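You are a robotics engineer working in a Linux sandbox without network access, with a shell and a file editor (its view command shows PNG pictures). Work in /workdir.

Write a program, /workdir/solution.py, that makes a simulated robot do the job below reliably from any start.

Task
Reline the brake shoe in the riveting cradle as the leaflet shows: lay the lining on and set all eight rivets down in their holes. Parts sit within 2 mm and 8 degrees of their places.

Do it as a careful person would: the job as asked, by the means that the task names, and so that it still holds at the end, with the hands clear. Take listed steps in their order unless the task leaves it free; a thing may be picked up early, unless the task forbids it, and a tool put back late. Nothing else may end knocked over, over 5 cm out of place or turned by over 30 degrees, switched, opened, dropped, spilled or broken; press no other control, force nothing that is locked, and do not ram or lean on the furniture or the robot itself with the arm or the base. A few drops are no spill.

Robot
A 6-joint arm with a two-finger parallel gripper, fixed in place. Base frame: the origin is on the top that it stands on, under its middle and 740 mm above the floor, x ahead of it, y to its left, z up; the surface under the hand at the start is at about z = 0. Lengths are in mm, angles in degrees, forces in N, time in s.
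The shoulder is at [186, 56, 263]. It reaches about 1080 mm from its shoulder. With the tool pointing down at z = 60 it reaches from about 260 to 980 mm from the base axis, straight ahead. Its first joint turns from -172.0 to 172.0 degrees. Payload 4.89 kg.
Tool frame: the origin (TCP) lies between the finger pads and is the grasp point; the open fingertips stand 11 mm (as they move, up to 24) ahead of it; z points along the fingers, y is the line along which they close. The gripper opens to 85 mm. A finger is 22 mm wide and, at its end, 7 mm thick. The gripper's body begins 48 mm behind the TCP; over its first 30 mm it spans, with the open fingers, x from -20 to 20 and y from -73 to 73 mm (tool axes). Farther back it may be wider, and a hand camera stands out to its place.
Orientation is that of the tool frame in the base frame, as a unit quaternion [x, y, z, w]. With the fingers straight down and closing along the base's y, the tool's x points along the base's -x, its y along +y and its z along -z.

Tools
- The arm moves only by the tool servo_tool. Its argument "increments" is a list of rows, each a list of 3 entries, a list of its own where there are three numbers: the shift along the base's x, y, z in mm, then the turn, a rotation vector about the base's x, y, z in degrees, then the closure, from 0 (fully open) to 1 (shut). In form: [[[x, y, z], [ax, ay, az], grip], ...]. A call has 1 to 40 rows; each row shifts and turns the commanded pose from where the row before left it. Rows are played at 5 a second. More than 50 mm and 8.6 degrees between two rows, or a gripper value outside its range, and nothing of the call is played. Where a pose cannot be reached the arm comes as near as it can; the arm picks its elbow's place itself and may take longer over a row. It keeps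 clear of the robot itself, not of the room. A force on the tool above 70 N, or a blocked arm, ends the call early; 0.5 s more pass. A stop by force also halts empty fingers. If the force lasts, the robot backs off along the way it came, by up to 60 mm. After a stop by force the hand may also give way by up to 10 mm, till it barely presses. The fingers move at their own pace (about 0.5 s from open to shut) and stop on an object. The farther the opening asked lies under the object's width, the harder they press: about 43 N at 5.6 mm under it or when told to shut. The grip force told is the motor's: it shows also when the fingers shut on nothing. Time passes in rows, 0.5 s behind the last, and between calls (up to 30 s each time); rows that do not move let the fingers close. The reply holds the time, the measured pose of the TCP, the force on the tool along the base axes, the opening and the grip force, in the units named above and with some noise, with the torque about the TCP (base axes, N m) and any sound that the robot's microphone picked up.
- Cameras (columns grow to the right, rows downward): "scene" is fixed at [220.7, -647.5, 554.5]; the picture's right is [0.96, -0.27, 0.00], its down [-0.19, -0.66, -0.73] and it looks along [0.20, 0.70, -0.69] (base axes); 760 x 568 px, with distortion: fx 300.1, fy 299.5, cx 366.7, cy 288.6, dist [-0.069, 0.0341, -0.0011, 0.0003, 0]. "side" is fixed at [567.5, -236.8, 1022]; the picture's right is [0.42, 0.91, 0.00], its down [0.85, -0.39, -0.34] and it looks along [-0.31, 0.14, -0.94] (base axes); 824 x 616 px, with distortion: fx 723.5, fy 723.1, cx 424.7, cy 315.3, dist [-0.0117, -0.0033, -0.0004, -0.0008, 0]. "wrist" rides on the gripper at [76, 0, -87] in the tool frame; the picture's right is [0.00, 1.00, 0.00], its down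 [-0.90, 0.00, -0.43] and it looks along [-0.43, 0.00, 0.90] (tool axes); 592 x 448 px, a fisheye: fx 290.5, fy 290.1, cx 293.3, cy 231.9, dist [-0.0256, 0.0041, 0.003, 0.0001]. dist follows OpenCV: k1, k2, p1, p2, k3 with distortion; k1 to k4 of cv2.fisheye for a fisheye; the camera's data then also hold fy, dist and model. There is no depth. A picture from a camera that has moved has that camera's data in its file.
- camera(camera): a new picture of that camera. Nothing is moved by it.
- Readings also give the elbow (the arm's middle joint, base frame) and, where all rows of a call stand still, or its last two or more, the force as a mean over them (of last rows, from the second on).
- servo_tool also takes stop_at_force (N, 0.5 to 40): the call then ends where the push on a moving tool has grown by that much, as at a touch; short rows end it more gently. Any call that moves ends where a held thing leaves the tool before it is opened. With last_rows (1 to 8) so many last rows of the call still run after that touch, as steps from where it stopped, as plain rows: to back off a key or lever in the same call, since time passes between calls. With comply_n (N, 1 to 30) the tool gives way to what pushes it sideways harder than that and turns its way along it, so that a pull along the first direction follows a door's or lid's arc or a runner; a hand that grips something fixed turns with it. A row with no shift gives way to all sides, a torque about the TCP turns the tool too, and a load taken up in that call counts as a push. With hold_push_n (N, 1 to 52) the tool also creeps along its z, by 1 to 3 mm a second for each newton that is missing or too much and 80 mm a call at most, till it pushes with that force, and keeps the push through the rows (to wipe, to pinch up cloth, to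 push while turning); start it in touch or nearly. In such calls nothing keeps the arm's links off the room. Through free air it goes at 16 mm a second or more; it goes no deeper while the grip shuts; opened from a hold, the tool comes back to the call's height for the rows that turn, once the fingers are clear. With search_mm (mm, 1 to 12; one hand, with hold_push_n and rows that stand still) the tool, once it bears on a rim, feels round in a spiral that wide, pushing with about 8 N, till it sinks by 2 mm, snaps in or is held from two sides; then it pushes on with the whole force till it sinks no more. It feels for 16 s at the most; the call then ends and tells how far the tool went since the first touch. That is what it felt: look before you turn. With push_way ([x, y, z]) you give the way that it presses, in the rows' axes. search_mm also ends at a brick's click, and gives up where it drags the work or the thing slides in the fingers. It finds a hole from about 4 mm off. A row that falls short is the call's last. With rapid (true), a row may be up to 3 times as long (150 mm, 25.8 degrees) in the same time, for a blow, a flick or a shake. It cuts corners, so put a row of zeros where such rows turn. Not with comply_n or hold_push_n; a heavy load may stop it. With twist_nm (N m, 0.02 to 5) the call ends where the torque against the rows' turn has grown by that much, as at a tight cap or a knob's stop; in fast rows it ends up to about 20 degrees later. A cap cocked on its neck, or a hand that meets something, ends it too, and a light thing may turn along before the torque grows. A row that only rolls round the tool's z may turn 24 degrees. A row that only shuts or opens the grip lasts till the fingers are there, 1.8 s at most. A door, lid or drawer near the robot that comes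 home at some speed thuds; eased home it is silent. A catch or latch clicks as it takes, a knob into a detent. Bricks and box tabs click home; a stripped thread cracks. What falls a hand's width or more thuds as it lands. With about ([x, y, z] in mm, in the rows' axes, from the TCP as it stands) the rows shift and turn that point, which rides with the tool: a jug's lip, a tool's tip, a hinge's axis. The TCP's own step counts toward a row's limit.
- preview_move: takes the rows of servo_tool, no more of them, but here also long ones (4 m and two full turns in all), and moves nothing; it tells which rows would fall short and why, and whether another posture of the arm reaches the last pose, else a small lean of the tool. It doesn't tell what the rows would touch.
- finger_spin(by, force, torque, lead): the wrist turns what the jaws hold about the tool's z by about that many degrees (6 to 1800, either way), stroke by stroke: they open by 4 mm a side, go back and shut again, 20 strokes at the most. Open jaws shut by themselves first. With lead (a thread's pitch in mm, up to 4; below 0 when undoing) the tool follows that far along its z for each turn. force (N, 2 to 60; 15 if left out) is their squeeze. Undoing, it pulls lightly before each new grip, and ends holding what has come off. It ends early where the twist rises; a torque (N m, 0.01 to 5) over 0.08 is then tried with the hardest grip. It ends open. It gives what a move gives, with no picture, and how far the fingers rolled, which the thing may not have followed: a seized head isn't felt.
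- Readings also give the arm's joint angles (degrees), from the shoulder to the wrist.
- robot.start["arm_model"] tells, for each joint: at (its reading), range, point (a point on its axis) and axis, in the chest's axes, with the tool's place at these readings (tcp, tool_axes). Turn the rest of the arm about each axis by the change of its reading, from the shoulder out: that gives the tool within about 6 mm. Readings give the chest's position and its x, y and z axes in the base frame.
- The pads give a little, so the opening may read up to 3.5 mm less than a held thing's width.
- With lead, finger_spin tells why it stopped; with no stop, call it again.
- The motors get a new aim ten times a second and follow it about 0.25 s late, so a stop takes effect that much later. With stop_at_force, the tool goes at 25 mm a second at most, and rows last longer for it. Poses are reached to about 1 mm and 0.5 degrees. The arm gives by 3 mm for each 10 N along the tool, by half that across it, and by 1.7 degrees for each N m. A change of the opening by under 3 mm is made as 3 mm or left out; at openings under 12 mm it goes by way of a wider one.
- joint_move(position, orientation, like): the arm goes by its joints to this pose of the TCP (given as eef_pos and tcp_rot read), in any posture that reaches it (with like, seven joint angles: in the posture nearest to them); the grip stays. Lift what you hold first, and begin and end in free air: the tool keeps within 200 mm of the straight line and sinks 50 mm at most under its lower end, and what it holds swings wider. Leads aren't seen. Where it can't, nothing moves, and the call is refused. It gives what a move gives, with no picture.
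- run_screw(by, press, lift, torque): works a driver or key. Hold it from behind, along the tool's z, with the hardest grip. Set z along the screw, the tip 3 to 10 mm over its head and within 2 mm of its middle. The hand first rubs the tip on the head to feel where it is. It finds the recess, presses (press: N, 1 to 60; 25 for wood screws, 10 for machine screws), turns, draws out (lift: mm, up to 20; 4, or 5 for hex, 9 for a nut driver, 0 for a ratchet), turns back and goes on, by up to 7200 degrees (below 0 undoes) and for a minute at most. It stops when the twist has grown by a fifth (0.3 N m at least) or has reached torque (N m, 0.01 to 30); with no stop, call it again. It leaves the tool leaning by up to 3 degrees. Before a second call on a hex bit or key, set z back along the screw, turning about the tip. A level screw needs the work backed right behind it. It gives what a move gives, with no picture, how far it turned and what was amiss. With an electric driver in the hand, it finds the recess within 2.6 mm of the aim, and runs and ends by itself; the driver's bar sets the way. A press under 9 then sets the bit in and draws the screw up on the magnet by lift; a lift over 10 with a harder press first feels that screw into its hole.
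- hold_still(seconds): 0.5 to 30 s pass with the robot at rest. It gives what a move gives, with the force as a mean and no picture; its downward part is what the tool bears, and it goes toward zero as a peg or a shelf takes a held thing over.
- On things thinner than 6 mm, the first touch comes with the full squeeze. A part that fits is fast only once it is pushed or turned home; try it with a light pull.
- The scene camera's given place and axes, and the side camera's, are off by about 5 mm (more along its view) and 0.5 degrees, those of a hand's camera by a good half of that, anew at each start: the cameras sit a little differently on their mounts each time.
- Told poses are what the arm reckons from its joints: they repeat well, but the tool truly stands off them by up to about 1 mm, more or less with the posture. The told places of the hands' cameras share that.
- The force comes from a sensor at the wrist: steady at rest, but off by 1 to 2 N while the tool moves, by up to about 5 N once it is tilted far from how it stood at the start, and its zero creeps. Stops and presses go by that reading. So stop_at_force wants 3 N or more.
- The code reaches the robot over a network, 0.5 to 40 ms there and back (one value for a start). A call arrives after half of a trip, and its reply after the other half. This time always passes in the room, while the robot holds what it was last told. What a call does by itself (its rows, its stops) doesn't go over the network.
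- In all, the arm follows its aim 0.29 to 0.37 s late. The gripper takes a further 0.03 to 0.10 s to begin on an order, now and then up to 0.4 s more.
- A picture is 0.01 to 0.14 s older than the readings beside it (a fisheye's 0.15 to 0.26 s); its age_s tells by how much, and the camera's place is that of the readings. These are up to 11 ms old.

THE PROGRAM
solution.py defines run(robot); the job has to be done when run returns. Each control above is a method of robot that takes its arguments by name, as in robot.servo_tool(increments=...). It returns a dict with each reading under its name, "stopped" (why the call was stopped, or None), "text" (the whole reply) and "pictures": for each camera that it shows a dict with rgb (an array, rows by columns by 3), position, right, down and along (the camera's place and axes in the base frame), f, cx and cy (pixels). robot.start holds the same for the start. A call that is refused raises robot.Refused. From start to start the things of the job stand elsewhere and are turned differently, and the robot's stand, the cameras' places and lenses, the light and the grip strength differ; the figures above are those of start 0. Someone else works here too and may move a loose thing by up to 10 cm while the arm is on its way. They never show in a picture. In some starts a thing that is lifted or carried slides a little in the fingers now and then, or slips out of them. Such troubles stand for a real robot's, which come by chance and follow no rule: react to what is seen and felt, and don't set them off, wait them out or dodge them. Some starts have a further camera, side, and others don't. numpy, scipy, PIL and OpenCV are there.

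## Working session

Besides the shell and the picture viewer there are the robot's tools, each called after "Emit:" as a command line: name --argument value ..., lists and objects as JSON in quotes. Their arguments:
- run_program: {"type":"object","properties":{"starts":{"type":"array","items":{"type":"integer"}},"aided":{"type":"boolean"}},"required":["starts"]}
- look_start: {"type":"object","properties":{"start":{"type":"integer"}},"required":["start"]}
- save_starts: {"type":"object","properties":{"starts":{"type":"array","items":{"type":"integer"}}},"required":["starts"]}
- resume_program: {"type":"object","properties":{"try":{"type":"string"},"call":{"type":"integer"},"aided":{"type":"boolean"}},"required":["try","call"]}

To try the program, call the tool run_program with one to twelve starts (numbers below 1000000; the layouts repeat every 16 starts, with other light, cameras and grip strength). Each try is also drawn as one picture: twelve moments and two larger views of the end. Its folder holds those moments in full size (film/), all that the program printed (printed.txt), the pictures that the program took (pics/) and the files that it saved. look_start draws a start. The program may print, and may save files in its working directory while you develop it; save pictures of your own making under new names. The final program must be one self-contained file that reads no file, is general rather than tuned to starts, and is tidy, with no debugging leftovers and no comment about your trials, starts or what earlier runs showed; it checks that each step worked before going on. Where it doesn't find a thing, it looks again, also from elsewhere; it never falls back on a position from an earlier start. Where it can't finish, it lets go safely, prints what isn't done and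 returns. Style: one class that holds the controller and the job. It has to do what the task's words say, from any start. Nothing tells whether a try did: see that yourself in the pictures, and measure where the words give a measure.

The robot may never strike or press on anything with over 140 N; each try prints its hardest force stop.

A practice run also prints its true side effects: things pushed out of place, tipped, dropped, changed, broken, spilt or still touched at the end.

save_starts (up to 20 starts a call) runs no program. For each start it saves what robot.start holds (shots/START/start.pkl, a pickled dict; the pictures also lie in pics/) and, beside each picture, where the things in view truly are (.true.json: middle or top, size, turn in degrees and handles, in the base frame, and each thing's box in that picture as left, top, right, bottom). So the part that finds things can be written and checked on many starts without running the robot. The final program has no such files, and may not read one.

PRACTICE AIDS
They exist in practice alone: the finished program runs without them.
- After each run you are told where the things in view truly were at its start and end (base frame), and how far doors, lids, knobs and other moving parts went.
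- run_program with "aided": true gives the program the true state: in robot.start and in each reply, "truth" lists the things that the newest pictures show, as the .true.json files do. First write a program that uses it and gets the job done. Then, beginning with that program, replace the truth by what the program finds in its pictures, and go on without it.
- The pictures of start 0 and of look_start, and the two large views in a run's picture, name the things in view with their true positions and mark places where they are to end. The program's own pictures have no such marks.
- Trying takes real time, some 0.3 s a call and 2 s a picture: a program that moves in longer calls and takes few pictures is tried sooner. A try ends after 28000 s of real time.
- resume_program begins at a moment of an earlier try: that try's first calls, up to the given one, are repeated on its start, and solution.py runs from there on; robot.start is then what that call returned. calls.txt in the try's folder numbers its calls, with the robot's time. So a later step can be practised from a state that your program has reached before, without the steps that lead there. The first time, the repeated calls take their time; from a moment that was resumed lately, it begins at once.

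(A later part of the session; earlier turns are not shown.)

```bash
cd /workdir && cat parts/o_job.py
```

```text
    # ------------------------------------------------------------ handling

    def take(self, grasp, part, widths, run_up, way):
        """Go down round a part, shut the fingers on it and lift it this way."""
        self.line(grasp @ shift(z=-run_up))
        self.line(self.lag() @ grasp, 4, stop_at_force=8)
        if np.linalg.norm(difference(self.pose(), grasp)[0]) > 3:
            raise Trouble("the fingers met something on the way to a part")
        opening, width = self.opening, self.grip(0.0)
        if not widths[0] < width < widths[1]:
            self.grip(opening)
            raise Trouble("the part is not between the fingers")
        self.held = Held(inverse(grasp) @ part, width)
        self.line(shift(*way * 35) @ self.aim, 8)

    def present(self, plan):
        """Bring the held part before a place; the plan gives the ways there and their costs.

        Gives the hand's goal and, if a rivet was made out in the fingers, the view of it.
        """
        for _ in range(2):
            ways, costs = plan()
            goal = ways[self.travel(ways, costs)][1]
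            if not self.held.is_rivet():
                return goal, None
            view = self.look()
            seen, match = held_rivet(view, self.held.pose)
            move, spin = difference(self.held.pose, seen)
            note("held", match, move, spin, "cost", self.cost, "lean", lean_of(goal), self.joints())
            note_truth(view, self.held.pose, seen)
            if match < 0.25:
                return goal, None
            goal, self.held.pose = goal @ self.held.pose @ inverse(seen), seen
            if np.linalg.norm(move) < 1.5 and np.linalg.norm(spin) < 6:
                break
        return goal, view

    def resting_ways(self):
        """Ways to put the held part where the lining lay at first, a rivet as upright as may be."""
        places, costs = [self.depot, self.depot @ turn(z=180)], 0.0
        if self.held.is_rivet():
            rests = ((RIVET_LENGTH, 0, 0), (LYING_HEIGHT + 1, LYING_TILT, 25), (8.5, 120, 40),
                     (1, 180, 60))
            places, costs = zip(*[
                (self.depot @ shift(along, 0, height - LINING_RISE) @ turn(z=yaw) @ turn(y=tilt)
                 @ turn(z=spin), cost) for along in (0, 45, -45) for height, tilt, cost in rests
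                for yaw in range(0, 360 if tilt % 180 else 1, 30) for spin in range(0, 360, 20)])
        goals = np.array(places) @ inverse(self.held.pose)
        free = (self.room(goals, hand_spheres(self.held.width + 12)) > 0) & (lean_of(goals) < 65)
        return np.stack([shift(z=40) @ goals, goals], 1), np.where(free, costs, np.inf)

    def put_aside(self):
        """Put the held part down in the open, to be taken anew."""
        goal = self.present(self.resting_ways)[0]
        note("aside", goal[:3, 3], lean_of(goal), (goal @ self.held.pose)[2, 2])
        self.line(shift(z=12) @ goal)
        self.line(self.lag() @ shift(z=-1) @ goal, 2, stop_at_force=5)
        self.doubts.append(carry(goal, self.held.pose[:3, 3]))
        self.let_go(self.held.width + 12, -goal[:3, 2])

    # ------------------------------------------------------------ the lining

    def fit_lining(self, views, guess, spans):
        """The lining's pose near a guess, or None if the views don't show it there."""
        sights = [(view, lining_outline()) for view in views]
        lining, support = fit(sights, best_nudge(sights, guess, spans, 2.0), (3, 3, 3, 2, 3, 3))
        note("lining", support, lining[:3, 3])
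        return lining if support > 0.5 else None

    def find_lining(self, views=()):
        """Find the lining in these views or, failing that, in new ones from above."""
        for places in ((), ((-270, 0), (0, -40), (270, 0)), ((-400, -90), (-150, 40), (150, -90))):
            views = self.look_down(places, 330) if places else views
            if not views:
                continue
            guess = locate(views, lining_pattern(), self.cradle[:3, 3], 480)[0]
            guess = guess @ shift(z=LINING_RISE + BOARD_TOP / 2)
            self.lining = self.fit_lining(best_views(views, guess[:3, 3], 2) or views, guess,
                                          (10, 8, 12, 0, 0, 2))
            if self.lining is not None:
                return
        raise Trouble("the lining is not found")

    @staticmethod
    def lining_ways(place, held, rise):
        """For each end leading: the hand's poses above and at a place of the held lining."""
        poses = [place @ turn(z=spin) @ inverse(held) for spin in (0, 180)]
        return np.array([[shift(z=rise) @ pose, pose] for pose in poses])

    def bed(self):
        return self.cradle @ shift(z=LINING_THICK)

    def pick_lining(self):
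        """Take the lining by its crown, after a last look from above it."""
        self.opening = LINING_OPENING
        holds, ways, costs = [], [], []
        for held in map(lining_hold, (0, 8, -8)):
            holds += [held] * 2
            ways += list(self.lining_ways(self.lining, held, 75))
            costs += [self.effort(self.lining_ways(self.bed(), held, 35)).min(1)] * 2
        choice = self.travel(ways, np.array(costs).T)
        held = holds[choice]
        lining = self.fit_lining([self.look()], ways[choice][1] @ held, (6, 6, 6, 0, 0, 2))
        self.lining = None
        if lining is None:
            raise Trouble("the lining is no longer where it was")
        self.depot = lining if self.depot is None else self.depot
        self.take(lining @ inverse(held), lining, LINING_WIDTHS, 30, UP)

    def lay_lining(self):
        """Lower the lining between the cradle's guides till the shoe bears it."""
        choice = self.travel(self.lining_ways(self.bed(), self.held.pose, 35))
        view = self.look()
        lining = self.fit_lining([view], view.hand @ self.held.pose, (14, 0, 8, 0, 14, 0))
        if lining is None:
            self.put_aside()
            raise Trouble("the lining is not made out in the hand")
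        note("in hand", *difference(self.held.pose, inverse(view.hand) @ lining))
        self.held.pose = inverse(view.hand) @ lining
        goal = self.lining_ways(self.bed(), self.held.pose, 0)[choice][1]
        self.line(shift(z=20) @ goal, 6)
        self.line(self.lag() @ shift(z=-1.5) @ goal, 2.5, stop_at_force=6)
        for searches_left in (2, 1, 0):
            note("push", 2 - searches_left, "left", self.pose()[2, 3] - goal[2, 3])
            if self.pose()[2, 3] - goal[2, 3] < 2:
                return self.let_go(LINING_OPENING, UP)
            if searches_left:
                self.feel_round()
        self.line(shift(z=25) @ self.aim, 8)
        raise Trouble("the lining does not go down between its guides")

    def check_lining(self):
        """Make sure that the lining lies on the shoe, between the guides; give the views."""
        self.opening, self.lining_laid = FULL_OPENING, False
        views = [self.look_at(self.cradle[:3, 3], [carry(self.cradle, (along, 40, 190))])
                 for along in (-50, 50)]
        seen = [self.fit_lining([view], self.bed(), (6, 6, 8, 0, 0, 2)) for view in views]
        offsets = [np.r_[difference(np.eye(4), inverse(self.bed()) @ lining)]
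                   for lining in seen if lining is not None]
        note("lining off", *offsets)
        if not offsets or (np.abs(np.mean(offsets, 0)) > LINING_PLAY).any():
            raise Trouble("the lining does not lie on the shoe")
        self.lining, self.lining_laid = self.bed() @ nudge(np.mean(offsets, 0)), True
        return views

    def place_lining(self):
        if not self.held:
            self.doubts = []
            if self.lining is None:
                self.find_lining()
            self.pick_lining()
        self.lay_lining()
        self.check_lining()

    # ------------------------------------------------------------ the rivets

    def hole(self, index):
        return self.lining @ on_arch(LINING_RADIUS, *HOLES[index])

    def lining_in(self, view):
        """Where a view shows the laid lining, which has a little play in its guides."""
        lining, support = fit([(view, lining_outline())], self.lining, (1, 1, 1, 0.2, 0.2, 0.2))
        return lining if support > 0.4 else self.lining

    def hole_state(self, index, views):
        """What most of the views that can tell show in a hole; None if none can."""
        place = on_arch(LINING_RADIUS, *HOLES[index])
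        shown = [hole_shows(view, self.lining_in(view) @ place) for view in views]
        return max(("seated", "other", "empty"), key=shown.count) if any(shown) else None

    def setting_ways(self, index, held=None):
        """For each turn about a hole: the hand's poses before and in it, and what depth costs."""
        hole, held = self.hole(index), self.held.pose if held is None else held
        depths = np.arange(SET_DEPTH + 2, 12.4, -0.25)
        goals = np.array([[hole @ turn(z=spin) @ shift(z=RIVET_LENGTH - depth) @ inverse(held)
                           for depth in depths] for spin in range(0, 360, 15)])
        free = self.room(goals, hand_spheres(RELEASE_OPENING)) > 0.3
        deepest = free.argmax(1)
        goals = goals[np.arange(len(goals)), deepest]
        ways = np.stack([shift(*hole[:3, 2] * (SET_DEPTH + 12)) @ goals, goals], 1)
        short = np.maximum(SET_DEPTH - depths[deepest], 0)
        return ways, np.where(free.any(1), 5 * short + short ** 2, np.inf)

    def crowding(self, grasps, opening):
        """What it costs that the open hand comes close to things on its way to these grasps."""
        passing = np.stack([grasps, grasps @ shift(z=-12), grasps @ shift(z=-30)], 1)
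        room = self.room(passing, hand_spheres(opening)).min(1)
        return np.where(room > 0.5, np.maximum(7 - room, 0) ** 2 / 3, np.inf)

    def head_grips(self, rivet, index):
        """Grasps of a rivet's head, their openings, and their costs with its setting counted in."""
        tilt = np.degrees(np.arccos(np.clip(rivet[2, 2], -1, 1)))
        level = shift(*rivet[:3, 3]) @ turn(z=heading(rivet[:3, 2])) @ turn(y=tilt)
        grasps, costs = [], []
        for held in rivet_holds(tilt):
            turned = np.array([level @ turn(z=spin) @ inverse(held) for spin in range(0, 360, 10)])
            picking = np.where(lean_of(turned) < 45, self.crowding(turned, PICK_OPENING), np.inf)
            setting = np.zeros(2)
            if np.isfinite(picking).any():
                ways, depth_costs = self.setting_ways(index, held)
                setting = (self.effort(ways) + depth_costs).min(1)
                setting = np.minimum(setting, min(setting.min() + 10, 40 + held[2, 2] * 10))
            grasps += list(turned)
            costs.append(picking + setting[:, None])
        return np.array(grasps), np.full(len(grasps), PICK_OPENING), np.hstack(costs)

    def any_grips(self, rivet):
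        """The best grasps that at least serve to move a rivet, their openings and their costs."""
        grasps, openings, costs = pinches(rivet)
        tips = np.array([(x, y, fingertip(16), 0) for x in (-11, 11) for y in (-10, 10)])
        costs[self.room(grasps, tips) < -2] = np.inf
        for opening in np.unique(openings):
            these = (openings == opening) & np.isfinite(costs)
            costs[these] += self.crowding(grasps[these], opening)
        these = np.isfinite(costs)
        grasps, openings, costs = grasps[these], openings[these], costs[these]
        best = np.argsort(costs + self.effort(grasps[:, None] @ shift(z=-25)).min(0))[:400]
        return grasps[best], openings[best], costs[best]

    def choose_rivet(self, index):
        """The rivet to take next. One on the cradle is in the way; one that lies suits an outer hole."""
        def trouble(rivet):
            place, upright = rivet.pose[:3, 3], rivet.pose[2, 2]
            blocking = np.linalg.norm(place - self.hole(index)[:3, 3]) < 25
            return (rivet.misses + max(0.65 - rivet.score, 0) * 5 + (upright < -0.7)
                    + (upright < 0.7) * (1.5 if index < 4 else -0.2) - 4 * (place[2] > 50)
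                    - 20 * blocking + np.linalg.norm(place[:2] - self.aim[:2, 3]) / 5000)

        while not self.rivets or not (rivet := min(self.rivets, key=trouble)).sure:
            if self.rivets:
                self.search_near(rivet.pose[:3, 3])
                self.rivets = [other for other in self.rivets if other is not rivet]
            elif self.surveys < 7:
                self.survey_rivets()
            else:
                raise Trouble("no further rivet is found")
        return rivet

    def pick_rivet(self, rivet, index):
        """Take a rivet by its head, for this hole; where that can't be, move it into the open."""
        self.rivets.remove(rivet)
        grasps, openings, costs = self.head_grips(rivet.pose, index)
        awkward = rivet.misses > 1 or not np.isfinite(costs).any()
        if awkward:
            grasps, openings, costs = self.any_grips(rivet.pose)
        self.rivets.append(rivet)
        self.opening, rivet.misses, rivet.sure = PICK_OPENING, rivet.misses + 1, False
        if not len(grasps):
            raise Trouble("a rivet lies where the fingers cannot take it")
        choice = self.travel(np.stack([grasps @ shift(z=-55), grasps], 1), costs)
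        view = self.look()
        pose = settle_rivet([view], rivet.pose)
        match, moved = rivet_match([view], pose[None], "shine")[0], difference(rivet.pose, pose)
        note("pick", rivet.pose[:3, 3], "match", match, *moved, "cost", self.cost, "lean", lean_of(grasps[choice]),
             "hold", lean_of(inverse(grasps[choice]) @ rivet.pose), self.joints(), awkward, openings[choice])
        self.doubts.append(pose[:3, 3])
        if match < 0.3 or np.linalg.norm(moved[0]) > 4:
            raise Trouble("a rivet is not as it was seen")
        grasp, self.opening = pose @ inverse(rivet.pose) @ grasps[choice], openings[choice]
        self.take(grasp, pose, RIVET_WIDTHS, 16, pose[:3, 2] if pose[2, 2] > 0.5 else -grasp[:3, 2])
        self.doubts.pop()
        self.rivets.remove(rivet)
        if awkward or abs(self.held.width - 2 * HEAD_RADIUS) > 2:
            self.held.tries = 0

    def set_rivet(self, index):
        """Put the held rivet's shank into a hole as far as the fingers allow; let it drop home."""
        self.held.tries -= 1
        goal, view = self.present(partial(self.setting_ways, index))
        if view is None:
            raise Trouble("the rivet is not made out in the hand")
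        correction = self.lining_in(view) @ inverse(self.lining)
        hole, goal = correction @ self.hole(index), correction @ goal
        axis, side = hole[:3, 2], goal[:3, 1]
        depth = -carry(inverse(hole) @ goal @ self.held.pose, (0, 0, -RIVET_LENGTH))[2]
        note("set", index, "depth", depth, "lining", hole[:3, 3] - self.hole(index)[:3, 3])
        self.line(shift(*axis * (depth - 2)) @ goal, 6)
        lag = self.lag()
        for count, offset in enumerate(PECKS @ [np.cross(side, axis), side]):
            aim = lag @ shift(*offset) @ goal
            if count:
                height = (self.aim[:3, 3] - aim[:3, 3]) @ axis + 3
                self.play([shift(*axis * 3) @ self.aim, shift(*axis * height) @ aim])
            self.line(aim, 2.5, stop_at_force=10)
            note("push", count, "left", (self.pose()[:3, 3] - goal[:3, 3]) @ axis)
            if (self.pose()[:3, 3] - goal[:3, 3]) @ axis < 1.8 + 0.2 * count:
                return self.let_go(RELEASE_OPENING, axis)
        self.line(shift(*axis * depth) @ self.aim, 8)
        self.doubts.append(hole[:3, 3])
        raise Trouble("a rivet does not go into its hole")

    def press_rivet(self, index):
        """Press a rivet that sticks in its hole down with the shut fingertips; stir it if cocked."""
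        hole, self.opening = self.hole(index), 0.0
        goals = np.array([hole @ shift(z=fingertip(0) + 0.5) @ turn(z=spin) @ turn(y=180)
                          for spin in range(0, 360, 15)])
        ways = np.stack([goals @ shift(z=-25), goals], 1)
        free = self.room(goals, hand_spheres(0)) > 0
        above, goal = ways[self.travel(ways, np.where(free, 0.0, np.inf))]
        for _ in range(3):
            self.line(goal, 2.5, stop_at_force=10)
            note("press", index, "left", (self.pose()[:3, 3] - goal[:3, 3]) @ hole[:3, 2])
            if (self.pose()[:3, 3] - goal[:3, 3]) @ hole[:3, 2] < 2:
                break
            self.play([self.aim @ shift(*point) for point in (*ring(3.5, 1.2, 12), (0, 0, 1.2))])
        self.opening = RELEASE_OPENING
        self.line(above @ shift(z=-8), 8)

    def inspect_hole(self, index):
        """What a close, slanting look shows in a hole."""
        hole, eye = self.hole(index), carry(self.aim, self.mount[:3, 3])
        eyes = [carry(hole @ turn(z=spin) @ turn(y=28), (0, 0, 185)) for spin in range(0, 360, 45)]
        eyes.sort(key=lambda place: np.linalg.norm(place - eye))
        self.opening = 50.0
        state = self.hole_state(index, [self.look_at(hole[:3, 3], eyes[1:])])
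        note("seat again", index, state, hole_shows.last)
        return state

    def check_rivet(self, index, views):
        """Make sure that a rivet's head is down on its seat; press it down if it sticks."""
        state = self.hole_state(index, views)
        note("seat", index, state, getattr(hole_shows, "last", 0))
        self.seated[index] = False
        self.doubts.append(self.hole(index)[:3, 3])
        if state != "seated":
            state = self.inspect_hole(index) or self.inspect_hole(index)
        if state == "other":
            self.press_rivet(index)
            state = self.hole_state(index, [self.look()])
            state = state if state == "seated" else self.inspect_hole(index)
        if state != "seated":
            raise Trouble("a rivet is not down in its hole")
        self.seated[index] = True
        self.doubts.pop()

    def place_rivet(self, index):
        if not self.held:
            while self.doubts:
                self.search_near(self.doubts.pop())
            if self.seated[index]:
                return
            self.pick_rivet(self.choose_rivet(index), index)
        if not self.held.tries:
            self.put_aside()
            raise Trouble("a rivet had to be put down again")
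        self.set_rivet(index)
        self.check_rivet(index, [self.look()])

    # ------------------------------------------------------------ the whole job

    def get_bearings(self):
        """Find the cradle, the camera's place on the hand, the other things and the lining."""
        self.line(shift(z=max(385 - self.aim[2, 3], 0)) @ self.aim, 40)
        views = self.find_cradle()
        views += self.look_down(((270, -20), (0, -20), (-250, -20)), 400, (60, 35, 20))
        self.calibrate(views)
        self.fit_cradle(best_views(views, self.cradle[:3, 3], 3), 12)
        self.map_bench(views)
        self.opening = FULL_OPENING
        self.find_lining(views)
        self.fit_cradle(self.look_down([(0, -20)], 290), 3)

    def place_rivets(self):
        """Set the rivets that are lacking, the inner ones first, and look the whole over."""
        for index in range(len(HOLES)):
            self.persist(partial(self.place_rivet, index), 16)
        views = self.check_lining()
        for index in range(len(HOLES)):
            self.check_rivet(index, views)

    def persist(self, step, tries):
        """Do a step; after trouble, draw the hand back and try again."""
        for left in range(tries - 1, -1, -1):
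            try:
                return step()
            except Trouble:
                self.mishaps.append(self.attempt)
                with suppress(Trouble):
                    self.opening = self.opening if self.held else max(self.opening, RELEASE_OPENING)
                    if self.room(self.aim[None], self.bulk())[0] < 15:
                        self.line(self.aim @ shift(z=-30), 8)
                if not left:
                    raise

    def clear_off(self):
        """Put down whatever is held, and take the hand away from the work."""
        with suppress(Trouble):
            if self.held:
                self.put_aside()
        with suppress(Trouble):
            if self.held:
                self.line(shift(z=-self.aim[2, 3]) @ self.aim, 5, stop_at_force=5)
                self.let_go(FULL_OPENING, UP)
        with suppress(Trouble):
            if self.room(self.aim[None], self.bulk())[0] < 60 and self.leaflet is not None:
                self.look_down([(0, -20)], 330)

    def run(self):
        try:
            self.persist(self.get_bearings, 3)
            self.persist(self.place_lining, 8)
            self.persist(self.place_rivets, 2)
        except Trouble as trouble:
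            print(f"Stopped: {trouble}.")
        self.clear_off()
        if not self.lining_laid:
            print("Not done: the lining is not on the shoe.")
        if not all(self.seated):
            print(f"Not done: {self.seated.count(False)} of the eight rivets are not set.")


def run(robot):
    Reliner(robot).run()
```

```bash
cd /workdir && cat parts/n_look.py parts/f_grips.py debug_tail.py
```

```text
    # ------------------------------------------------------------ looking

    def look(self):
        picture = self.robot.camera(camera="wrist")["pictures"]["wrist"]
        hand = camera_pose(picture) @ inverse(self.told_mount)
        return View(picture, hand, self.mount, self.reading["opening"])

    def look_at(self, target, eyes, yaw=None):
        """A view of the target from one of these places, the earlier ones preferred."""
        outward = unit((target - SHOULDER) * (1, 1, 0))
        places = [(rank + out / 15 + up / 15, eye + out * outward + up * UP)
                  for rank, eye in enumerate(eyes) for out, up in ((0, 0), (40, 0), (80, 30))]
        turns = [hand_pose((0, 0, 0), spin + (yaw or 0), lean)
                 for spin in range(0, 360, 20) for lean in (0, 12, 24, -12, -24)]
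        poses, costs = [], []
        for (cost, eye), pose in product(places, turns):
            sight = unit(target - eye) @ pose[:3, :3]
            aside = np.degrees(np.arccos(np.clip(sight @ BEST_SIGHT, -1, 1)))
            if aside < 22:
                poses.append(shift(*eye - pose[:3, :3] @ self.mount[:3, 3]) @ pose)
                askew = 0 if yaw is None else abs(wrap(heading(-pose[:3, 0]) - yaw)) / 5
                costs.append(cost + aside / 8 + askew)
        poses = np.array(poses)
        costs = np.where(self.room(poses, self.bulk()) > 15, costs, np.inf)
        self.travel(poses[:, None], costs)
        return self.look()

    def look_down(self, places, height, openings=()):
        """Views from above these places of the cradle's frame; those out of reach are left out."""
        views, yaw = [], heading(self.cradle[:3, 1])
        for index, (along, across) in enumerate(places):
            eye = carry(self.cradle, (along, across, height - SHOE_CROWN))
            target = carry(self.cradle, (along, across + height / 8, -SHOE_CROWN))
            if openings:
                self.opening = openings[index]
            with suppress(Trouble):
                views.append(self.look_at(target, [eye], yaw))
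        return views

    def look_around(self, point, distance, count=2):
        """Views of a point from well-separated directions."""
        views = []
        for _ in range(count):
            ways = [(turn(z=spin) @ turn(y=slant))[:3, 2]
                    for slant in (20, 35) for spin in range(0, 360, 60)] + [UP]
            ways = [way for way in ways if all(
                way @ unit(view.camera[:3, 3] - point) < 0.88 for view in views)]
            ways.sort(key=lambda way: -way @ unit(carry(self.aim, self.mount[:3, 3]) - point))
            with suppress(Trouble):
                views.append(self.look_at(point, [point + distance * way for way in ways]))
        return views

    def calibrate(self, views):
        """Find how the camera sits on the hand from where the views show the finger pads."""
        sights = []
        for view in map(copy, views):
            view.hand, view.free = np.eye(4), view.lens
            sights.append((view, pad_outline(view.opening)))
        error = best_nudge(sights[-3:], np.eye(4), (9, 9, 9, 0, 0, 0), 1.0)
        error, support = fit(sights, error, (3, 3, 3, 0.2, 0.2, 0.2))
        note("pads", support, error[:3, 3])
        if support < 0.4:
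            raise Trouble("the finger pads are not made out")
        self.mount = inverse(error) @ self.mount
        for view in views:
            view.remount(self.mount)

    def find_cradle(self):
        """Look from high up, from one side after another, till the cradle shows."""
        views = []
        for bearing in (0, 35, -35, 70, -70):
            pose = turn(z=bearing) @ hand_pose((400, 0, 380), 0)
            with suppress(Trouble):
                self.travel([[pose]], [[0.0], [np.inf]])
                views.append(self.look())
                cradle, match = locate(views, cradle_pattern(), np.array([250.0, 0.0]), 520)
                note("cradle", match)
                if match > 0.7:
                    if cradle[:2, 1] @ (cradle[:2, 3] - SHOULDER[:2]) < 0:
                        cradle = cradle @ turn(z=180)
                    self.cradle = cradle @ shift(z=SHOE_CROWN)
                    return views
        raise Trouble("the cradle is not found")

    def fit_cradle(self, views, span):
        """Place the cradle anew, taking it to be off by so many mm at most."""
        sights = [(view, cradle_outline(not self.lining_laid)) for view in views]
        guess = best_nudge(sights, self.cradle, (span, span, 0, 0, 0, span / 2), 1.5)
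        cradle, support = fit(sights, guess, (2, 2, 1, 0, 0, 1))
        note("cradle fit", support, cradle[:3, 3], heading(cradle[:3, 0]))
        if support < 0.4:
            raise Trouble("the cradle is not made out")
        self.cradle = cradle

    def map_bench(self, views):
        """Place the leaflet and the boards."""
        centre = self.cradle[:3, 3]
        leaflet, match = locate(views, leaflet_pattern(), centre, 350, 360)
        note("leaflet", match)
        if match < 0.6:
            raise Trouble("the leaflet is not found")
        self.leaflet, self.boards = leaflet, []
        for half, bushes in ((RIVET_BOARD_HALF, BUSHES), (LINING_BOARD_HALF, ())):
            board, match = locate(views, board_pattern(half, bushes), centre, 420,
                                  360 if bushes else 180, [known[0] for known in self.boards])
            outline = rigid_outline(rectangle(*half, BOARD_TOP))
            board, support = fit([(view, outline) for view in best_views(views, board[:3, 3], 3)],
                                 board, (4, 4, 0, 0, 0, 3), (6, 4, 3, 2))
            note("board", match, support, board[:2, 3])
            if match > 0.6:
                self.boards.append((board, half, bushes))

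    def grounds_at(self, point):
        """The heights of what a rivet can rest on near this place."""
        tops = [(board, half, BOARD_TOP) for board, half, _ in self.boards]
        tops.append((self.cradle, CRADLE_BASE[:2], CRADLE_BASE[2]))
        for pose, half, top in tops:
            beyond = (np.abs(carry(inverse(pose), point)[:2]) - half).max()
            if beyond < 10:
                return [top] if beyond < -10 else [0.0, top]
        return [0.0]

    def note_rivets(self, views, centre, reach, close):
        """Replace what is known of the loose rivets in a square by what the views show there.

        Close views also show rivets that lean on something or lie on the cradle.
        """
        def inside(point):
            return np.abs(point[:2] - centre[:2]).max() < reach and best_views(views, point)

        def on_bench(point):
            along, across, _ = carry(inverse(self.leaflet), point)
            in_cradle = np.abs(carry(inverse(self.cradle), point)[:2]) < (108, 33)
            return across < (-3 if abs(along) < LEAFLET_HALF[0] else 190) and not in_cradle.all()

        for index in np.flatnonzero(self.seated):
            views = without_rivet(views, self.hole(index) @ shift(z=-2))
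        found = [rivet_near(views, spot, self.grounds_at(spot))
                 for spot in filter(on_bench, brass_spots(views, centre, reach))]
        if close and len(views) > 1:
            rest = views
            for rivet in sift_rivets(views, found):
                rest = without_rivet(rest, rivet.pose) if rivet.score > 0.6 else rest
            points = [point for point in brass_bulks(rest, centre, reach)
                      if -3 < self.distance(point[None])[0] < 22 and len(best_views(rest, point)) > 1]
            found += [rivet_anyhow(best_views(rest, point), point) for point in points[:3]]
        found = sift_rivets(views, found)
        for new in found:
            new.sure = close or new.score > 0.6 and new.pose[2, 2] > 0.9
            for old in self.rivets:
                if np.linalg.norm(old.pose[:3, 3] - new.pose[:3, 3]) < 5:
                    new.misses = old.misses
        self.rivets = found + [old for old in self.rivets if not inside(old.pose[:3, 3]) and all(
            np.linalg.norm(old.pose[:3, 3] - new.pose[:3, 3]) > 12 for new in found)]
        note("rivets", [(round(r.score, 2), r.pose[:3, 3].round().astype(int).tolist(),
                         round(r.pose[2, 2], 1)) for r in found])

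    def survey_rivets(self):
        """Search the bench for loose rivets; each further search looks from other places."""
        self.opening = FULL_OPENING
        near, far = ((-85, 10), (20, -110), (-130, 60))[self.surveys % 3]
        alongs = np.array([-290, -150, -30, 90, 200, 300, 400]) - 35 * (self.surveys % 3)
        self.surveys += 1
        views = self.look_down(list(zip(alongs, cycle((near, far)))), 290)
        if len(views) < 3:
            raise Trouble("the bench cannot be looked over")
        self.map_bench(views)
        self.note_rivets(views, self.cradle[:3, 3], 540, False)

    def search_near(self, point):
        """Look closely round a place, and note the rivets that are loose or seated there."""
        along, across, _ = np.abs(carry(inverse(self.cradle), point))
        on_cradle = along < 115 and across < 45
        self.opening = FULL_OPENING
        views = self.look_around(np.r_[point[:2], 90 if on_cradle else 15], 210, 3)
        if along < 200 and across < 130:
            for index in range(len(HOLES)):
                state = self.hole_state(index, views)
                self.seated[index] = state == "seated" if state else self.seated[index]
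        self.note_rivets(views, point, 130, True)


# ---------------------------------------------------------------- ways to hold the parts

@dataclass
class Held:
    """A part in the hand: its pose in the tool frame, its width, and the tries left to this hold."""
    pose: np.ndarray
    width: float
    tries: int = 2

    def is_rivet(self):
        return self.width < LINING_HALF_WIDTH

    def spheres(self):
        if self.is_rivet():
            return np.c_[carry(self.pose, [(0, 0, -17), (0, 0, -2)]), (6, 8)]
        return np.array([[*carry(self.pose @ on_arch(LINING_RADIUS, angle, side), (0, 0, -6)), 10]
                         for angle in range(-30, 31, 6) for side in (-20, 20)])


def rivet_hold(tilt):
    """A rivet in the tool frame, held by its head and tilted so much about the closing line.

    The head sits near the pads' leading edge or corner, so that most of the shank sticks out.
    """
    slope = max(abs(np.tan(np.radians(tilt))), 1e-3)
    from_tip, from_edge = min(3.3 + slope / 2, 4.3), min(3.3 + 0.5 / slope, PAD_HALF_WIDTH)
    across = -np.sign(tilt) * (PAD_HALF_WIDTH - from_edge)
    return (shift(across, 0, fingertip(2 * HEAD_RADIUS) - from_tip) @ turn(y=180.0 - tilt)
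            @ shift(z=HEAD_THICK / 2))


def rivet_holds(tilt):
    """The ways to take a rivet that leans so much by its head, as its poses in the tool frame."""
    if tilt < 25:
        return [rivet_hold(angle) for angle in (0, 10, -10, 20, -20, 30)]
    holds = [rivet_hold(tilt + lean) for lean in (-30, -20, -10, -4, 0, 6)]
    return holds + [turn(z=180) @ hold for hold in holds]


def pinches(rivet):
    """All ways in which the pads meet a rivet from opposite sides: poses, openings and costs."""
    def contact(points, among, side):
        reach = np.where(among, side * points[..., 1], -99)
        touching = reach > reach.max(1, keepdims=True) - 0.6
        return (points * touching[..., None]).sum(1) / touching.sum(1, keepdims=True), touching

    skin = np.vstack([ring(HEAD_RADIUS, -depth) for depth in (0, HEAD_THICK)]
                     + [ring(SHANK_RADIUS, -depth, 12) for depth in range(6, 22, 3)])
    leans = [np.eye(4)] + [turn(*spin) for lean in (12, 24, 36, 48) for spin in ring(lean, 0, 12)[1:]]
    turns = np.array([turn(z=heading(rivet[:3, 2])) @ lean @ hand_pose((0, 0, 0), yaw)
                      for lean in leans for yaw in range(0, 360, 15)])
    grasps, openings, costs = [], [], []
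    for along, across, depth in product((-1.5, -10, -16), (0, -4, 4, -8, 8), (1.5, 3.5, 6)):
        tips = shift(*carry(rivet, (0, 0, along))) @ turns @ shift(across, 0, depth)
        points = carry(inverse(tips), carry(rivet, skin))
        margin = np.minimum(PAD_HALF_WIDTH - np.abs(points[..., 0]), -points[..., 2])
        (left, on_left), (right, on_right) = (contact(points, margin > 0, side) for side in (1, -1))
        high, low = (contact(points, margin > -1.5, side)[0][:, 1] for side in (1, -1))
        cover = np.minimum((margin * on_left).max(1), (margin * on_right).max(1))
        skew = np.degrees(np.arccos(np.clip(unit(left - right)[:, 1], -1, 1)))
        tips[:, :3, 3] += tips[:, :3, 1] * (high + low)[:, None] / 2
        good = (cover > 1) & (skew < 35)
        grasps.append(tips[good] @ shift(z=-fingertip(2 * HEAD_RADIUS)))
        openings.append(3 * np.ceil(np.maximum(high - low + 5, 14)[good] / 3))
        costs.append((skew / 4 + 5 * np.maximum(3 - cover, 0))[good])
    return map(np.concatenate, (grasps, openings, costs))


def lining_hold(tilt):
    """The lining in the tool frame, held across its crown with the fingertips clear of the shoe."""
    reach = LINING_THICK - 2 - PAD_HALF_WIDTH * abs(np.sin(np.radians(tilt)))
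    return shift(z=fingertip(2 * LINING_HALF_WIDTH)) @ turn(y=180.0 - tilt) @ shift(z=reach)


def lean_of(poses):
    """How far the tool is from pointing straight down."""
    return np.degrees(np.arccos(np.clip(-poses[..., 2, 2], -1, 1)))


import pickle as _pickle, time as _time, traceback as _tb
_LOG=open('notes.txt','w'); _REP=open('replies.txt','w'); _VIEWS=[]; _ME=[]; _N=[0]
def _f(x):
    if isinstance(x,np.ndarray): return '['+' '.join('%.1f'%v for v in x.ravel())+']'
    if isinstance(x,(float,np.floating)): return '%.2f'%x
    if isinstance(x,(list,tuple)): return '('+' '.join(_f(v) for v in x)+')'
    return str(x)
def note(*a):
    print('%.0fs c%d #%d'%(_ME[0].reading['time_s'],_N[0],len(_VIEWS)-1),*map(_f,a),file=_LOG,flush=True)
class _Spy:
    def __init__(self,robot): self._r=robot; self.start=robot.start; self.Refused=robot.Refused
    def __getattr__(self,name):
        fn=getattr(self._r,name)
        def call(**k):
            _N[0]+=1
            try: r=fn(**k)
            except self._r.Refused as e:
                print('c%d'%_N[0],name,'REFUSED',e,file=_REP,flush=True); raise
            rows=k.get('increments',[])
            print('c%d'%_N[0],name,len(rows),_f(np.sum([x[0] for x in rows],0)) if rows else '',{a:b for a,b in k.items() if a!='increments'},'|',r['text'].replace('\n',' ; ')[:900],file=_REP,flush=True)
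            if name=='camera':
                picture=r['pictures']['wrist']; me=_ME[0]
                _VIEWS.append((picture,camera_pose(picture)@inverse(me.told_mount),me.reading['opening'],me.reading['time_s'],r.get('truth')))
            return r
        return call
_play=Reliner.play
def _play2(self,*a,**k):
    try: return _play(self,*a,**k)
    finally:
        if self.reading['stopped']: note('stopped:',self.reading['stopped'][:70],'| open',self.reading['opening'],'at',self.reading['eef_pos'])
Reliner.play=_play2
_tinit=Trouble.__init__
def _tinit2(self,*a): _tinit(self,*a); note('TROUBLE',*a)
Trouble.__init__=_tinit2
def run(robot):
    me=Reliner(_Spy(robot)); _ME.append(me)
    try: me.run()
    except Exception: note(_tb.format_exc()); print(_tb.format_exc()[-600:])
    finally:
        note('cpu',_time.process_time())
        _pickle.dump((_VIEWS,me.mount,me.cradle,me.lining,me.leaflet,me.boards),open('views.pkl','wb'))
def note_truth(view,expected,seen):
    T=_VIEWS[-1][4]
    if T:
        t=min([t for t in T if t['name'].endswith('rivet')],key=lambda t:np.linalg.norm(np.array(t['centre'])-view.hand[:3,3]))
        c=carry(inverse(view.hand),t['centre']); note('   true slide',c-carry(expected,(0,0,-10.5)),'err',carry(seen,(0,0,-10.5))-c)
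```

```bash
cd /workdir && cat parts/b_view.py parts/c_fit.py parts/d_models.py
```

```text
# ---------------------------------------------------------------- pictures

def camera_pose(picture):
    """Where the camera is said to be: x to the right, y down and z along its view."""
    pose = shift(*picture["position"])
    axes = np.array([picture["right"], picture["down"], picture["along"]], float).T
    pose[:3, :3] = Rotation.from_matrix(axes).as_matrix()
    return pose


class View:
    """A picture of the hand's fisheye camera, with the hand's pose and the camera's mount."""

    def __init__(self, picture, hand, mount, opening):
        self.hand, self.mount, self.opening = hand, mount, opening
        self.focal = np.array([picture["f"], picture["fy"]])
        self.centre = np.array([picture["cx"], picture["cy"]])
        self.bend = np.r_[picture["dist"][3::-1], 1.0]
        rgb = picture["rgb"].astype(np.float32)
        self.colour = cv2.GaussianBlur(np.sqrt(255 * rgb), (0, 0), 0.7)
        dx, dy = np.gradient(self.colour, axis=(1, 0))
        self.tensor = np.stack([(a * b).sum(2) for a, b in ((dx, dx), (dx, dy), (dy, dy))], 2)
        red, green, blue = np.log(cv2.GaussianBlur(rgb, (0, 0), 0.9) + 6).transpose(2, 0, 1)
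        self.layers = {"blue": blue, "red": red - green, "wood": red - blue + green / 2,
                       "paper": 3 * blue - 2 * red, "green": green, "yellow": green - blue,
                       "brass": self.brass(red, green, blue)}
        self.layers["shine"] = np.maximum(self.layers["brass"], (green > 5.35) | (green - blue > 0.7))
        self.lens = self.lens_mask(rgb.shape[:2])
        self.remount(mount)

    def remount(self, mount):
        self.mount = mount
        self.free = self.lens * (1 - self.hand_mask(self.lens.shape))

    @property
    def camera(self):
        return self.hand @ self.mount

    def project(self, points):
        local = carry(inverse(self.camera), points)
        radius = np.hypot(local[..., 0], local[..., 1]) + 1e-9
        angle = np.minimum(np.arctan2(radius, local[..., 2]), 1.5)
        bent = angle * np.polyval(self.bend, angle ** 2)
        return local[..., :2] * (bent / radius)[..., None] * self.focal + self.centre

    def brass(self, red, green, blue):
        """From 0 to 1 on spots that are yellower than the wood around and not brown, or glare."""
        def ground(layer):
            return cv2.medianBlur(np.clip(layer * 200, 0, 255).astype(np.uint8), size) / 200
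        size = 2 * int(3 * HEAD_RADIUS * self.focal[0] / max(self.camera[2, 3] - 20, 130)) + 1
        yellow = green - blue
        gold = (yellow - np.maximum(ground(yellow), 0.22) - 0.04) / 0.2
        gold = np.minimum(gold, (0.6 * yellow - 0.04 - (red - green)) / 0.08)
        glare = np.minimum((blue - 4.4 - ground(blue - 4.4)) / 0.25, (0.28 - yellow) / 0.1)
        glare = 0.7 * np.minimum(glare, 1) * (green > 5.35) * (ground(yellow) > 0.12)
        brass = np.clip(np.maximum(gold, glare), 0, 1).astype(np.float32)
        return cv2.morphologyEx(brass, cv2.MORPH_CLOSE, np.ones((3, 3)))

    def lens_mask(self, shape):
        rows, columns = np.indices(shape)
        mask = np.hypot(columns - self.centre[0], rows - self.centre[1]) < LENS_RADIUS
        mask[:3], mask[-3:], mask[:, :3], mask[:, -3:] = False, False, False, False
        return mask.astype(np.float32)

    def hand_mask(self, shape):
        mask = np.zeros(shape, np.float32)
        gap, tip = self.opening / 2, fingertip(self.opening)
        for side in (-1, 1):
            pad = [(x, gap + y, tip - z) for x in (-11, 11) for y in (-0.5, 8) for z in (0, 39)]
            back = [(x, gap + y, tip - z) for x in (-9, 9) for y in (0, 14) for z in (12, 39)]
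            links = [(x, y, z) for x in (-20, 20) for y, z in (
                (gap, tip - 39), (gap + 30, tip - 42), (gap / 2 + 54, tip / 2 - 58), (8, -55))]
            body = [(x, y, z) for x in (-20, 24) for y in (0, 70) for z in (-48, -75)]
            for part in (pad, back, links, body):
                pixels = self.project(carry(self.hand, np.array(part) * (1, side, 1)))
                cv2.fillConvexPoly(mask, cv2.convexHull(pixels.round().astype(np.int32)), 1)
        return cv2.dilate(mask, np.ones((5, 5)))

    @staticmethod
    def sample(image, pixels):
        """The image's values at pixels given in any shape; zero outside it."""
        count, depth = pixels.size // 2, image.shape[2:]
        table = np.zeros((count // 256 + 1, 256, 2), np.float32)
        table.reshape(-1)[:pixels.size] = pixels.ravel()
        values = cv2.remap(image, table, None, cv2.INTER_LINEAR)
        return values.reshape(-1, *depth)[:count].reshape(pixels.shape[:-1] + depth)

    def sees(self, points):
        return self.sample(self.free, self.project(points)) > 0.5


# ---------------------------------------------------------------- outlines and their fitting
# An outline is a function of the eye's place that gives the visible edges' points and directions.

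def curve(points, facing):
    """Edge elements (point, direction, normal of the face that they bound) along a polyline."""
    points = np.asarray(points, float)
    middles, ways = (points[1:] + points[:-1]) / 2, unit(points[1:] - points[:-1])
    return np.stack([middles, ways, np.broadcast_to(facing, middles.shape)], 1)


def segment(start, end, facing=UP, step=4.0):
    count = int(max(2, np.linalg.norm(np.subtract(end, start)) / step))
    return curve(np.linspace(start, end, count + 1), facing)


def ring(radius, height=0.0, count=24):
    angles = np.linspace(0, 2 * np.pi, count + 1)
    return np.stack([radius * np.cos(angles), radius * np.sin(angles), 0 * angles + height], 1)


def mirrored(curves):
    """The curves and their mirror images in x and in y."""
    elements = np.concatenate(curves)
    return [elements * (x, y, 1) for x in (-1, 1) for y in (-1, 1)]


def rigid_outline(curves, slant=0.3):
    points, ways, facing = np.concatenate(curves).swapaxes(0, 1)

    def outline(eye):
        shown = (unit(eye - points) * facing).sum(1) > slant
        return points[shown], ways[shown]
    return outline


def edge_pixels(view, outline, poses):
    """For poses that lie close together: the edges' pixels and their normals there."""
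    points, ways = outline(carry(inverse(poses[0]), view.camera[:3, 3]))
    pixels = view.project(carry(poses, points))
    along = unit(view.project(carry(poses, points + 0.2 * ways)) - pixels)
    return pixels, along[..., ::-1] * (1, -1)


def edge_strength(view, pixels, normals):
    """How clearly the picture has an edge of this direction there, from 0 to 1."""
    xx, xy, yy = np.moveaxis(view.sample(view.tensor, pixels), -1, 0)
    across = xx * normals[..., 0] ** 2 + yy * normals[..., 1] ** 2 + 2 * xy * normals.prod(-1)
    excess = np.sqrt(np.abs(across)) - np.sqrt(np.abs(xx + yy - across))
    return np.tanh(np.maximum(excess, 0) / EDGE_SLOPE)


def nearest_edges(view, pixels, normals, reach):
    """The way to the best edge along each normal, and that edge's slope."""
    steps = np.arange(-reach - 1, reach + 1.1, 0.5)
    profile = view.sample(view.colour, pixels[:, None] + normals[:, None] * steps[:, None])
    slope = np.linalg.norm(profile[:, 2:] - profile[:, :-2], axis=2)
    before, here, after, steps = slope[:, :-2], slope[:, 1:-1], slope[:, 2:], steps[2:-2]
    peaks = here * ((here >= before) & (here > after))
    best = np.arange(len(pixels)), (np.sqrt(peaks) * np.exp(-(steps / reach) ** 2)).argmax(1)
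    fine = (before - after)[best] / np.minimum((before - 2 * here + after)[best], -1e-6)
    return steps[best[1]] + 0.25 * np.clip(fine, -1, 1), peaks[best]


def best_nudge(sights, pose, spans, step):
    """The pose whose outlines match best, on a grid of shifts along and turns about its axes."""
    axes = [step * np.array(sorted(range(-int(span / step), int(span / step) + 1), key=abs))
            for span in spans]
    turns = [turn(*spin) for spin in product(*axes[3:])]
    poses = np.array([pose @ shift(*move) @ spin for move in product(*axes[:3]) for spin in turns])
    scores = np.zeros(len(poses))
    for view, outline in sights:
        pixels, normals = edge_pixels(view, outline, poses)
        scores += (edge_strength(view, pixels, normals) * view.sample(view.free, pixels)).sum(1)
    return poses[scores.argmax()]


def fit(sights, pose, spread, reaches=(4, 3, 2, 1.5, 1.5)):
    """Move a model till its outlines lie on the edges of the views; sights pairs the two.

    spread tells how far the pose may be off along and about its own axes. Gives the pose and
    the share of the visible outline that lies on an edge.
    """
    spread = np.array(spread, float)
    change, support = np.zeros(6), 0.0
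    for reach in reaches:
        poses = np.array([pose @ nudge(spread * change + 0.01 * step)
                          for step in np.vstack([np.zeros(6), np.eye(6)])])
        slopes, offsets, strengths = [], [], []
        for view, outline in sights:
            pixels, normals = edge_pixels(view, outline, poses)
            shown = view.sample(view.free, pixels[0]) > 0.5
            pixels, normals = pixels[:, shown], normals[0, shown]
            slopes.append(((pixels[1:] - pixels[0]) * normals).sum(2).T * spread / 0.01)
            offset, strength = nearest_edges(view, pixels[0], normals, reach)
            offsets.append(offset)
            strengths.append(np.tanh(strength / EDGE_SLOPE))
        slopes, offsets, strengths = map(np.concatenate, (slopes, offsets, strengths))
        if len(offsets) < 8:
            return pose, 0.0
        step = np.zeros(6)
        for _ in range(6):
            weights = strengths / (1 + ((slopes @ step - offsets) / (reach / 3)) ** 2)
            weighted = slopes.T * weights
            step = np.linalg.solve(weighted @ slopes + np.eye(6), weighted @ offsets - change)
        change += step
        support = float(np.mean(strengths * (np.abs(slopes @ step - offsets) < 0.8)))
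    return pose @ nudge(spread * change), support


def top_down(views, layer, grid, height):
    """A layer of the views as seen from above on a level plane; NaN where none sees it."""
    points = np.dstack([grid, np.full(grid.shape[:2], height)])
    total, weights = np.zeros((2, *grid.shape[:2]))
    for view in views:
        pixels = view.project(points)
        steepness = unit(view.camera[:3, 3] - points)[..., 2]
        weight = (view.sample(view.free, pixels) > 0.99) * steepness ** 6
        total += weight * view.sample(view.layers[layer], pixels)
        weights += weight
    return total / np.where(weights > 0.01, weights, np.nan)


def border(curves, gap):
    """Pairs of places to the left and to the right of curves that lie flat."""
    points, ways, _ = np.concatenate(curves).swapaxes(0, 1)
    left = gap * np.cross(UP, ways)
    return np.stack([points + left, points - left], 1)[..., :2]


def rectangle(half_length, half_width, height=0.0, step=4.0):
    corners = [(x * half_length, y * half_width, height)
               for x, y in ((1, 1), (-1, 1), (-1, -1), (1, -1), (1, 1))]
    return [segment(start, end, UP, step) for start, end in zip(corners, corners[1:])]


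def locate(views, pattern, centre, reach, period=180, taken=(), cell=4.0):
    """Search the bench for a pattern; gives its level pose and how well it matches, up to 1.

    Each part of a pattern is (layer, height, pairs of places, by how much the first is higher).
    Places near the taken poses are passed over.
    """
    margin = int(max(np.linalg.norm(part[2], axis=-1).max() for part in pattern) / cell) + 2
    inner = int(reach / cell)
    steps = cell * np.arange(-inner - margin, inner + margin + 1)
    grid = np.dstack(np.meshgrid(steps, steps, indexing="ij")) + centre[:2]
    maps = [(top_down(views, layer, grid, height) / contrast).astype(np.float32)
            for layer, height, _, contrast in pattern]
    size, best = 2 * inner + 1, (np.eye(4), -1.0)
    places = grid[margin:-margin, margin:-margin]
    vacant = np.prod([np.linalg.norm(places - pose[:2, 3], axis=2) > 150 for pose in taken], 0)
    for yaw in range(0, period, 3):
        scores = []
        for image, (_, _, pairs, _) in zip(maps, pattern):
            cells = (pairs @ turn(z=yaw)[:2, :2].T / cell).round().astype(int) + margin
            total = np.zeros((size, size), np.float32)
            for (a, b), (c, d) in cells:
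                contrast = image[a:a + size, b:b + size] - image[c:c + size, d:d + size]
                total += cv2.patchNaNs(np.clip(contrast, -1, 1), 0)
            scores.append(total / len(cells))
        score = np.mean(scores, 0) * vacant
        row, column = np.unravel_index(score.argmax(), score.shape)
        if score[row, column] > best[1]:
            best = shift(*places[row, column]) @ turn(z=yaw), score[row, column]
    return best


# ---------------------------------------------------------------- what the things look like

def arch_curves(radius, bore, half_width, half_arc):
    """The rims of the eight holes and the two long edges of an arch."""
    curves = []
    for angle, side in HOLES:
        rim, place = ring(bore), on_arch(radius, angle, side)
        rim[:, 2] = -rim[:, 0] ** 2 / (2 * radius)
        curves.append(curve(carry(place, rim), place[:3, 2]))
    for side in (-half_width, half_width):
        places = np.array([on_arch(radius, angle, side)
                           for angle in np.linspace(-half_arc, half_arc, 33)])
        curves.append(curve(places[:, :3, 3], places[1:, :3, 2]))
    return curves


def lining_outline():
    curves = arch_curves(LINING_RADIUS, COUNTERBORE, LINING_HALF_WIDTH, LINING_HALF_ARC)
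    for angle in (-LINING_HALF_ARC, LINING_HALF_ARC):
        ends = [on_arch(LINING_RADIUS, angle, side * LINING_HALF_WIDTH) for side in (-1, 1)]
        curves.append(segment(ends[0][:3, 3], ends[1][:3, 3], ends[0][:3, 2]))
    return rigid_outline(curves, 0.45)


def cradle_outline(bare):
    """The tops of the cradle's guides and, while it is bare, the shoe."""
    (start, end), (inner, outer), top = CHEEK
    cheek, stop = top - SHOE_CROWN, END_STOP[1] - SHOE_CROWN
    curves = mirrored([segment((start, outer, cheek), (end, outer, cheek), step=2),
                       segment((end, 0, stop), (end, inner, stop), step=2)])
    if bare:
        curves += arch_curves(SHOE_RADIUS, SHOE_BORE, SHOE_HALF_WIDTH, 24)
    return rigid_outline(curves, 0.45)


def pad_outline(opening):
    """The finger pads in the tool frame: their grey flanks and the far edges of their faces."""
    flank = [(11, 1.6, -2.7), (11, 6.9, -2.7), (11, 6.9, -37), (11, 1.6, -37), (11, 1.6, -2.7)]
    edges = [*zip(flank, flank[1:]), ((-10.3, 0, -5), (-10.3, 0, -33)), ((-7, 0, 0), (7, 0, 0))]
    tip = np.array([0, opening / 2, fingertip(opening)])
    curves = [segment(tip + start, tip + end, step=1.5) for start, end in edges]
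    return rigid_outline(curves + [elements * (1, -1, 1) for elements in curves], -2)


def rivet_outline(eye):
    """A rivet's silhouette; its rounded edges make it look a little slimmer than it is."""
    pieces = []
    for radius, height, outward in ((7.7, -0.5, 1), (7.6, -2.2, -1), (3.7, -20.2, -1)):
        elements = curve(ring(radius, height, int(4 * radius)), UP)
        wall_seen = elements[:, 0, :2] @ eye[:2] > radius ** 2
        pieces.append(elements[wall_seen != (outward * (eye[2] - height) > 0)])
    across = 3.7 * unit(np.cross(UP, eye))
    pieces += [segment(way - 3 * UP, way - 20 * UP, step=1.5) for way in (across, -across)]
    head, shank = np.concatenate(pieces[:2]), np.concatenate(pieces[2:])
    sight = unit(eye - shank[:, 0])
    for height in (0, -HEAD_THICK):
        passing = shank[:, 0] + sight * ((height - shank[:, 0, 2]) / (sight[:, 2] + 1e-9))[:, None]
        clear = np.hypot(passing[:, 0], passing[:, 1]) > HEAD_RADIUS
        shank, sight = shank[clear], sight[clear]
    return tuple(np.concatenate([head, shank]).swapaxes(0, 1)[:2])


def cradle_pattern():
    """A grey shoe between green guides, on a green base that stands on wood."""
    guides = [[(x * 75, y), (x * 102, y)] for x in (-1, 1) for y in (-20, -7, 7, 20)]
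    guides += [[(x * along, y * 15), (x * along, y * 34)]
               for x in (-1, 1) for y in (-1, 1) for along in (78, 88)]
    base = border(rectangle(*CRADLE_BASE[:2], step=25), 7)[:, ::-1]
    return [("red", 84, np.array(guides, float), 0.15), ("red", CRADLE_BASE[2], base, 0.25)]


def lining_pattern():
    """A grey strip on wood."""
    return [("wood", 42, border(rectangle(92, LINING_HALF_WIDTH, step=16), 10)[:, ::-1], 0.2)]


def board_pattern(half, bushes=()):
    """A pale board on the darker bench, with its brown bushes."""
    pattern = [("blue", BOARD_TOP, border(rectangle(*half, step=20), 6), 0.25)]
    if bushes:
        pairs = [[(x + 19 * a, y + 19 * b), (x + 6 * a, y + 6 * b)]
                 for x, y in bushes for a, b in ((1, 1), (-1, -1))]
        pattern.append(("blue", BUSH_TOP, np.array(pairs, float), 0.15))
    return pattern


def leaflet_pattern():
    """The white sheet's foot on the bench; the leaflet leans back towards +y."""
    half = LEAFLET_HALF[0]
    foot = [segment(start, end, step=step) for start, end, step in (
        ((-half, 24, 0), (-half, 4, 0), 4), ((-half, 0, 0), (half, 0, 0), 20),
        ((half, 4, 0), (half, 24, 0), 4))]
    return [("paper", 8, border(foot, 7), 0.8)]


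def arch_solids(crown, radius):
    """An arch as a row of boxes, one of them flat on each pair of holes."""
    return [solid(crown @ on_arch(radius, angle) @ shift(z=-20), (15, SHOE_HALF_WIDTH, 20))
            for angle in np.linspace(HOLES[4][0], HOLES[6][0], 7)]


def upright_solid(pose, x_range, y_range, top, rounding=0.0):
    """A box that stands on the bench, placed in the level frame of a pose."""
    low, high = np.array([x_range, y_range, (0, top)], float).T
    floor = shift(*pose[:2, 3]) @ turn(z=heading(pose[:3, 0]))
    return solid(floor @ shift(*(low + high) / 2), np.abs(high - low) / 2, rounding)


def cradle_solids(cradle):
    length, width, top = CRADLE_BASE
    solids = [upright_solid(cradle, (-length, length), (-width, width), top),
              upright_solid(cradle, (-95, 95), (-SHOE_HALF_WIDTH, SHOE_HALF_WIDTH), 65)]
    for end in (-1, 1):
        solids.append(upright_solid(cradle, np.multiply(end, END_STOP[0]), (-30, 30), END_STOP[1]))
        solids += [upright_solid(cradle, np.multiply(end, CHEEK[0]), np.multiply(side, CHEEK[1]),
                                 CHEEK[2]) for side in (-1, 1)]
    return solids + arch_solids(cradle, SHOE_RADIUS)


def board_solids(board, half, bushes=()):
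    return ([upright_solid(board, (-half[0], half[0]), (-half[1], half[1]), BOARD_TOP)]
            + [upright_solid(board, (x, x), (y, y), BUSH_TOP, BUSH_RADIUS) for x, y in bushes])


def leaflet_solids(leaflet):
    """The leaning sheet, and the unseen room behind it."""
    width, length = LEAFLET_HALF
    return [solid(leaflet @ turn(x=-LEAFLET_LEAN) @ shift(y=60, z=length), (width, 60, length)),
            upright_solid(leaflet, (-900, 900), (220, 600), 1500)]


def rivet_solids(pose):
    return [solid(pose @ shift(z=-HEAD_THICK / 2), (0, 0, HEAD_THICK / 2), HEAD_RADIUS),
            solid(pose @ shift(z=-RIVET_LENGTH / 2), (0, 0, RIVET_LENGTH / 2), SHANK_RADIUS)]
```

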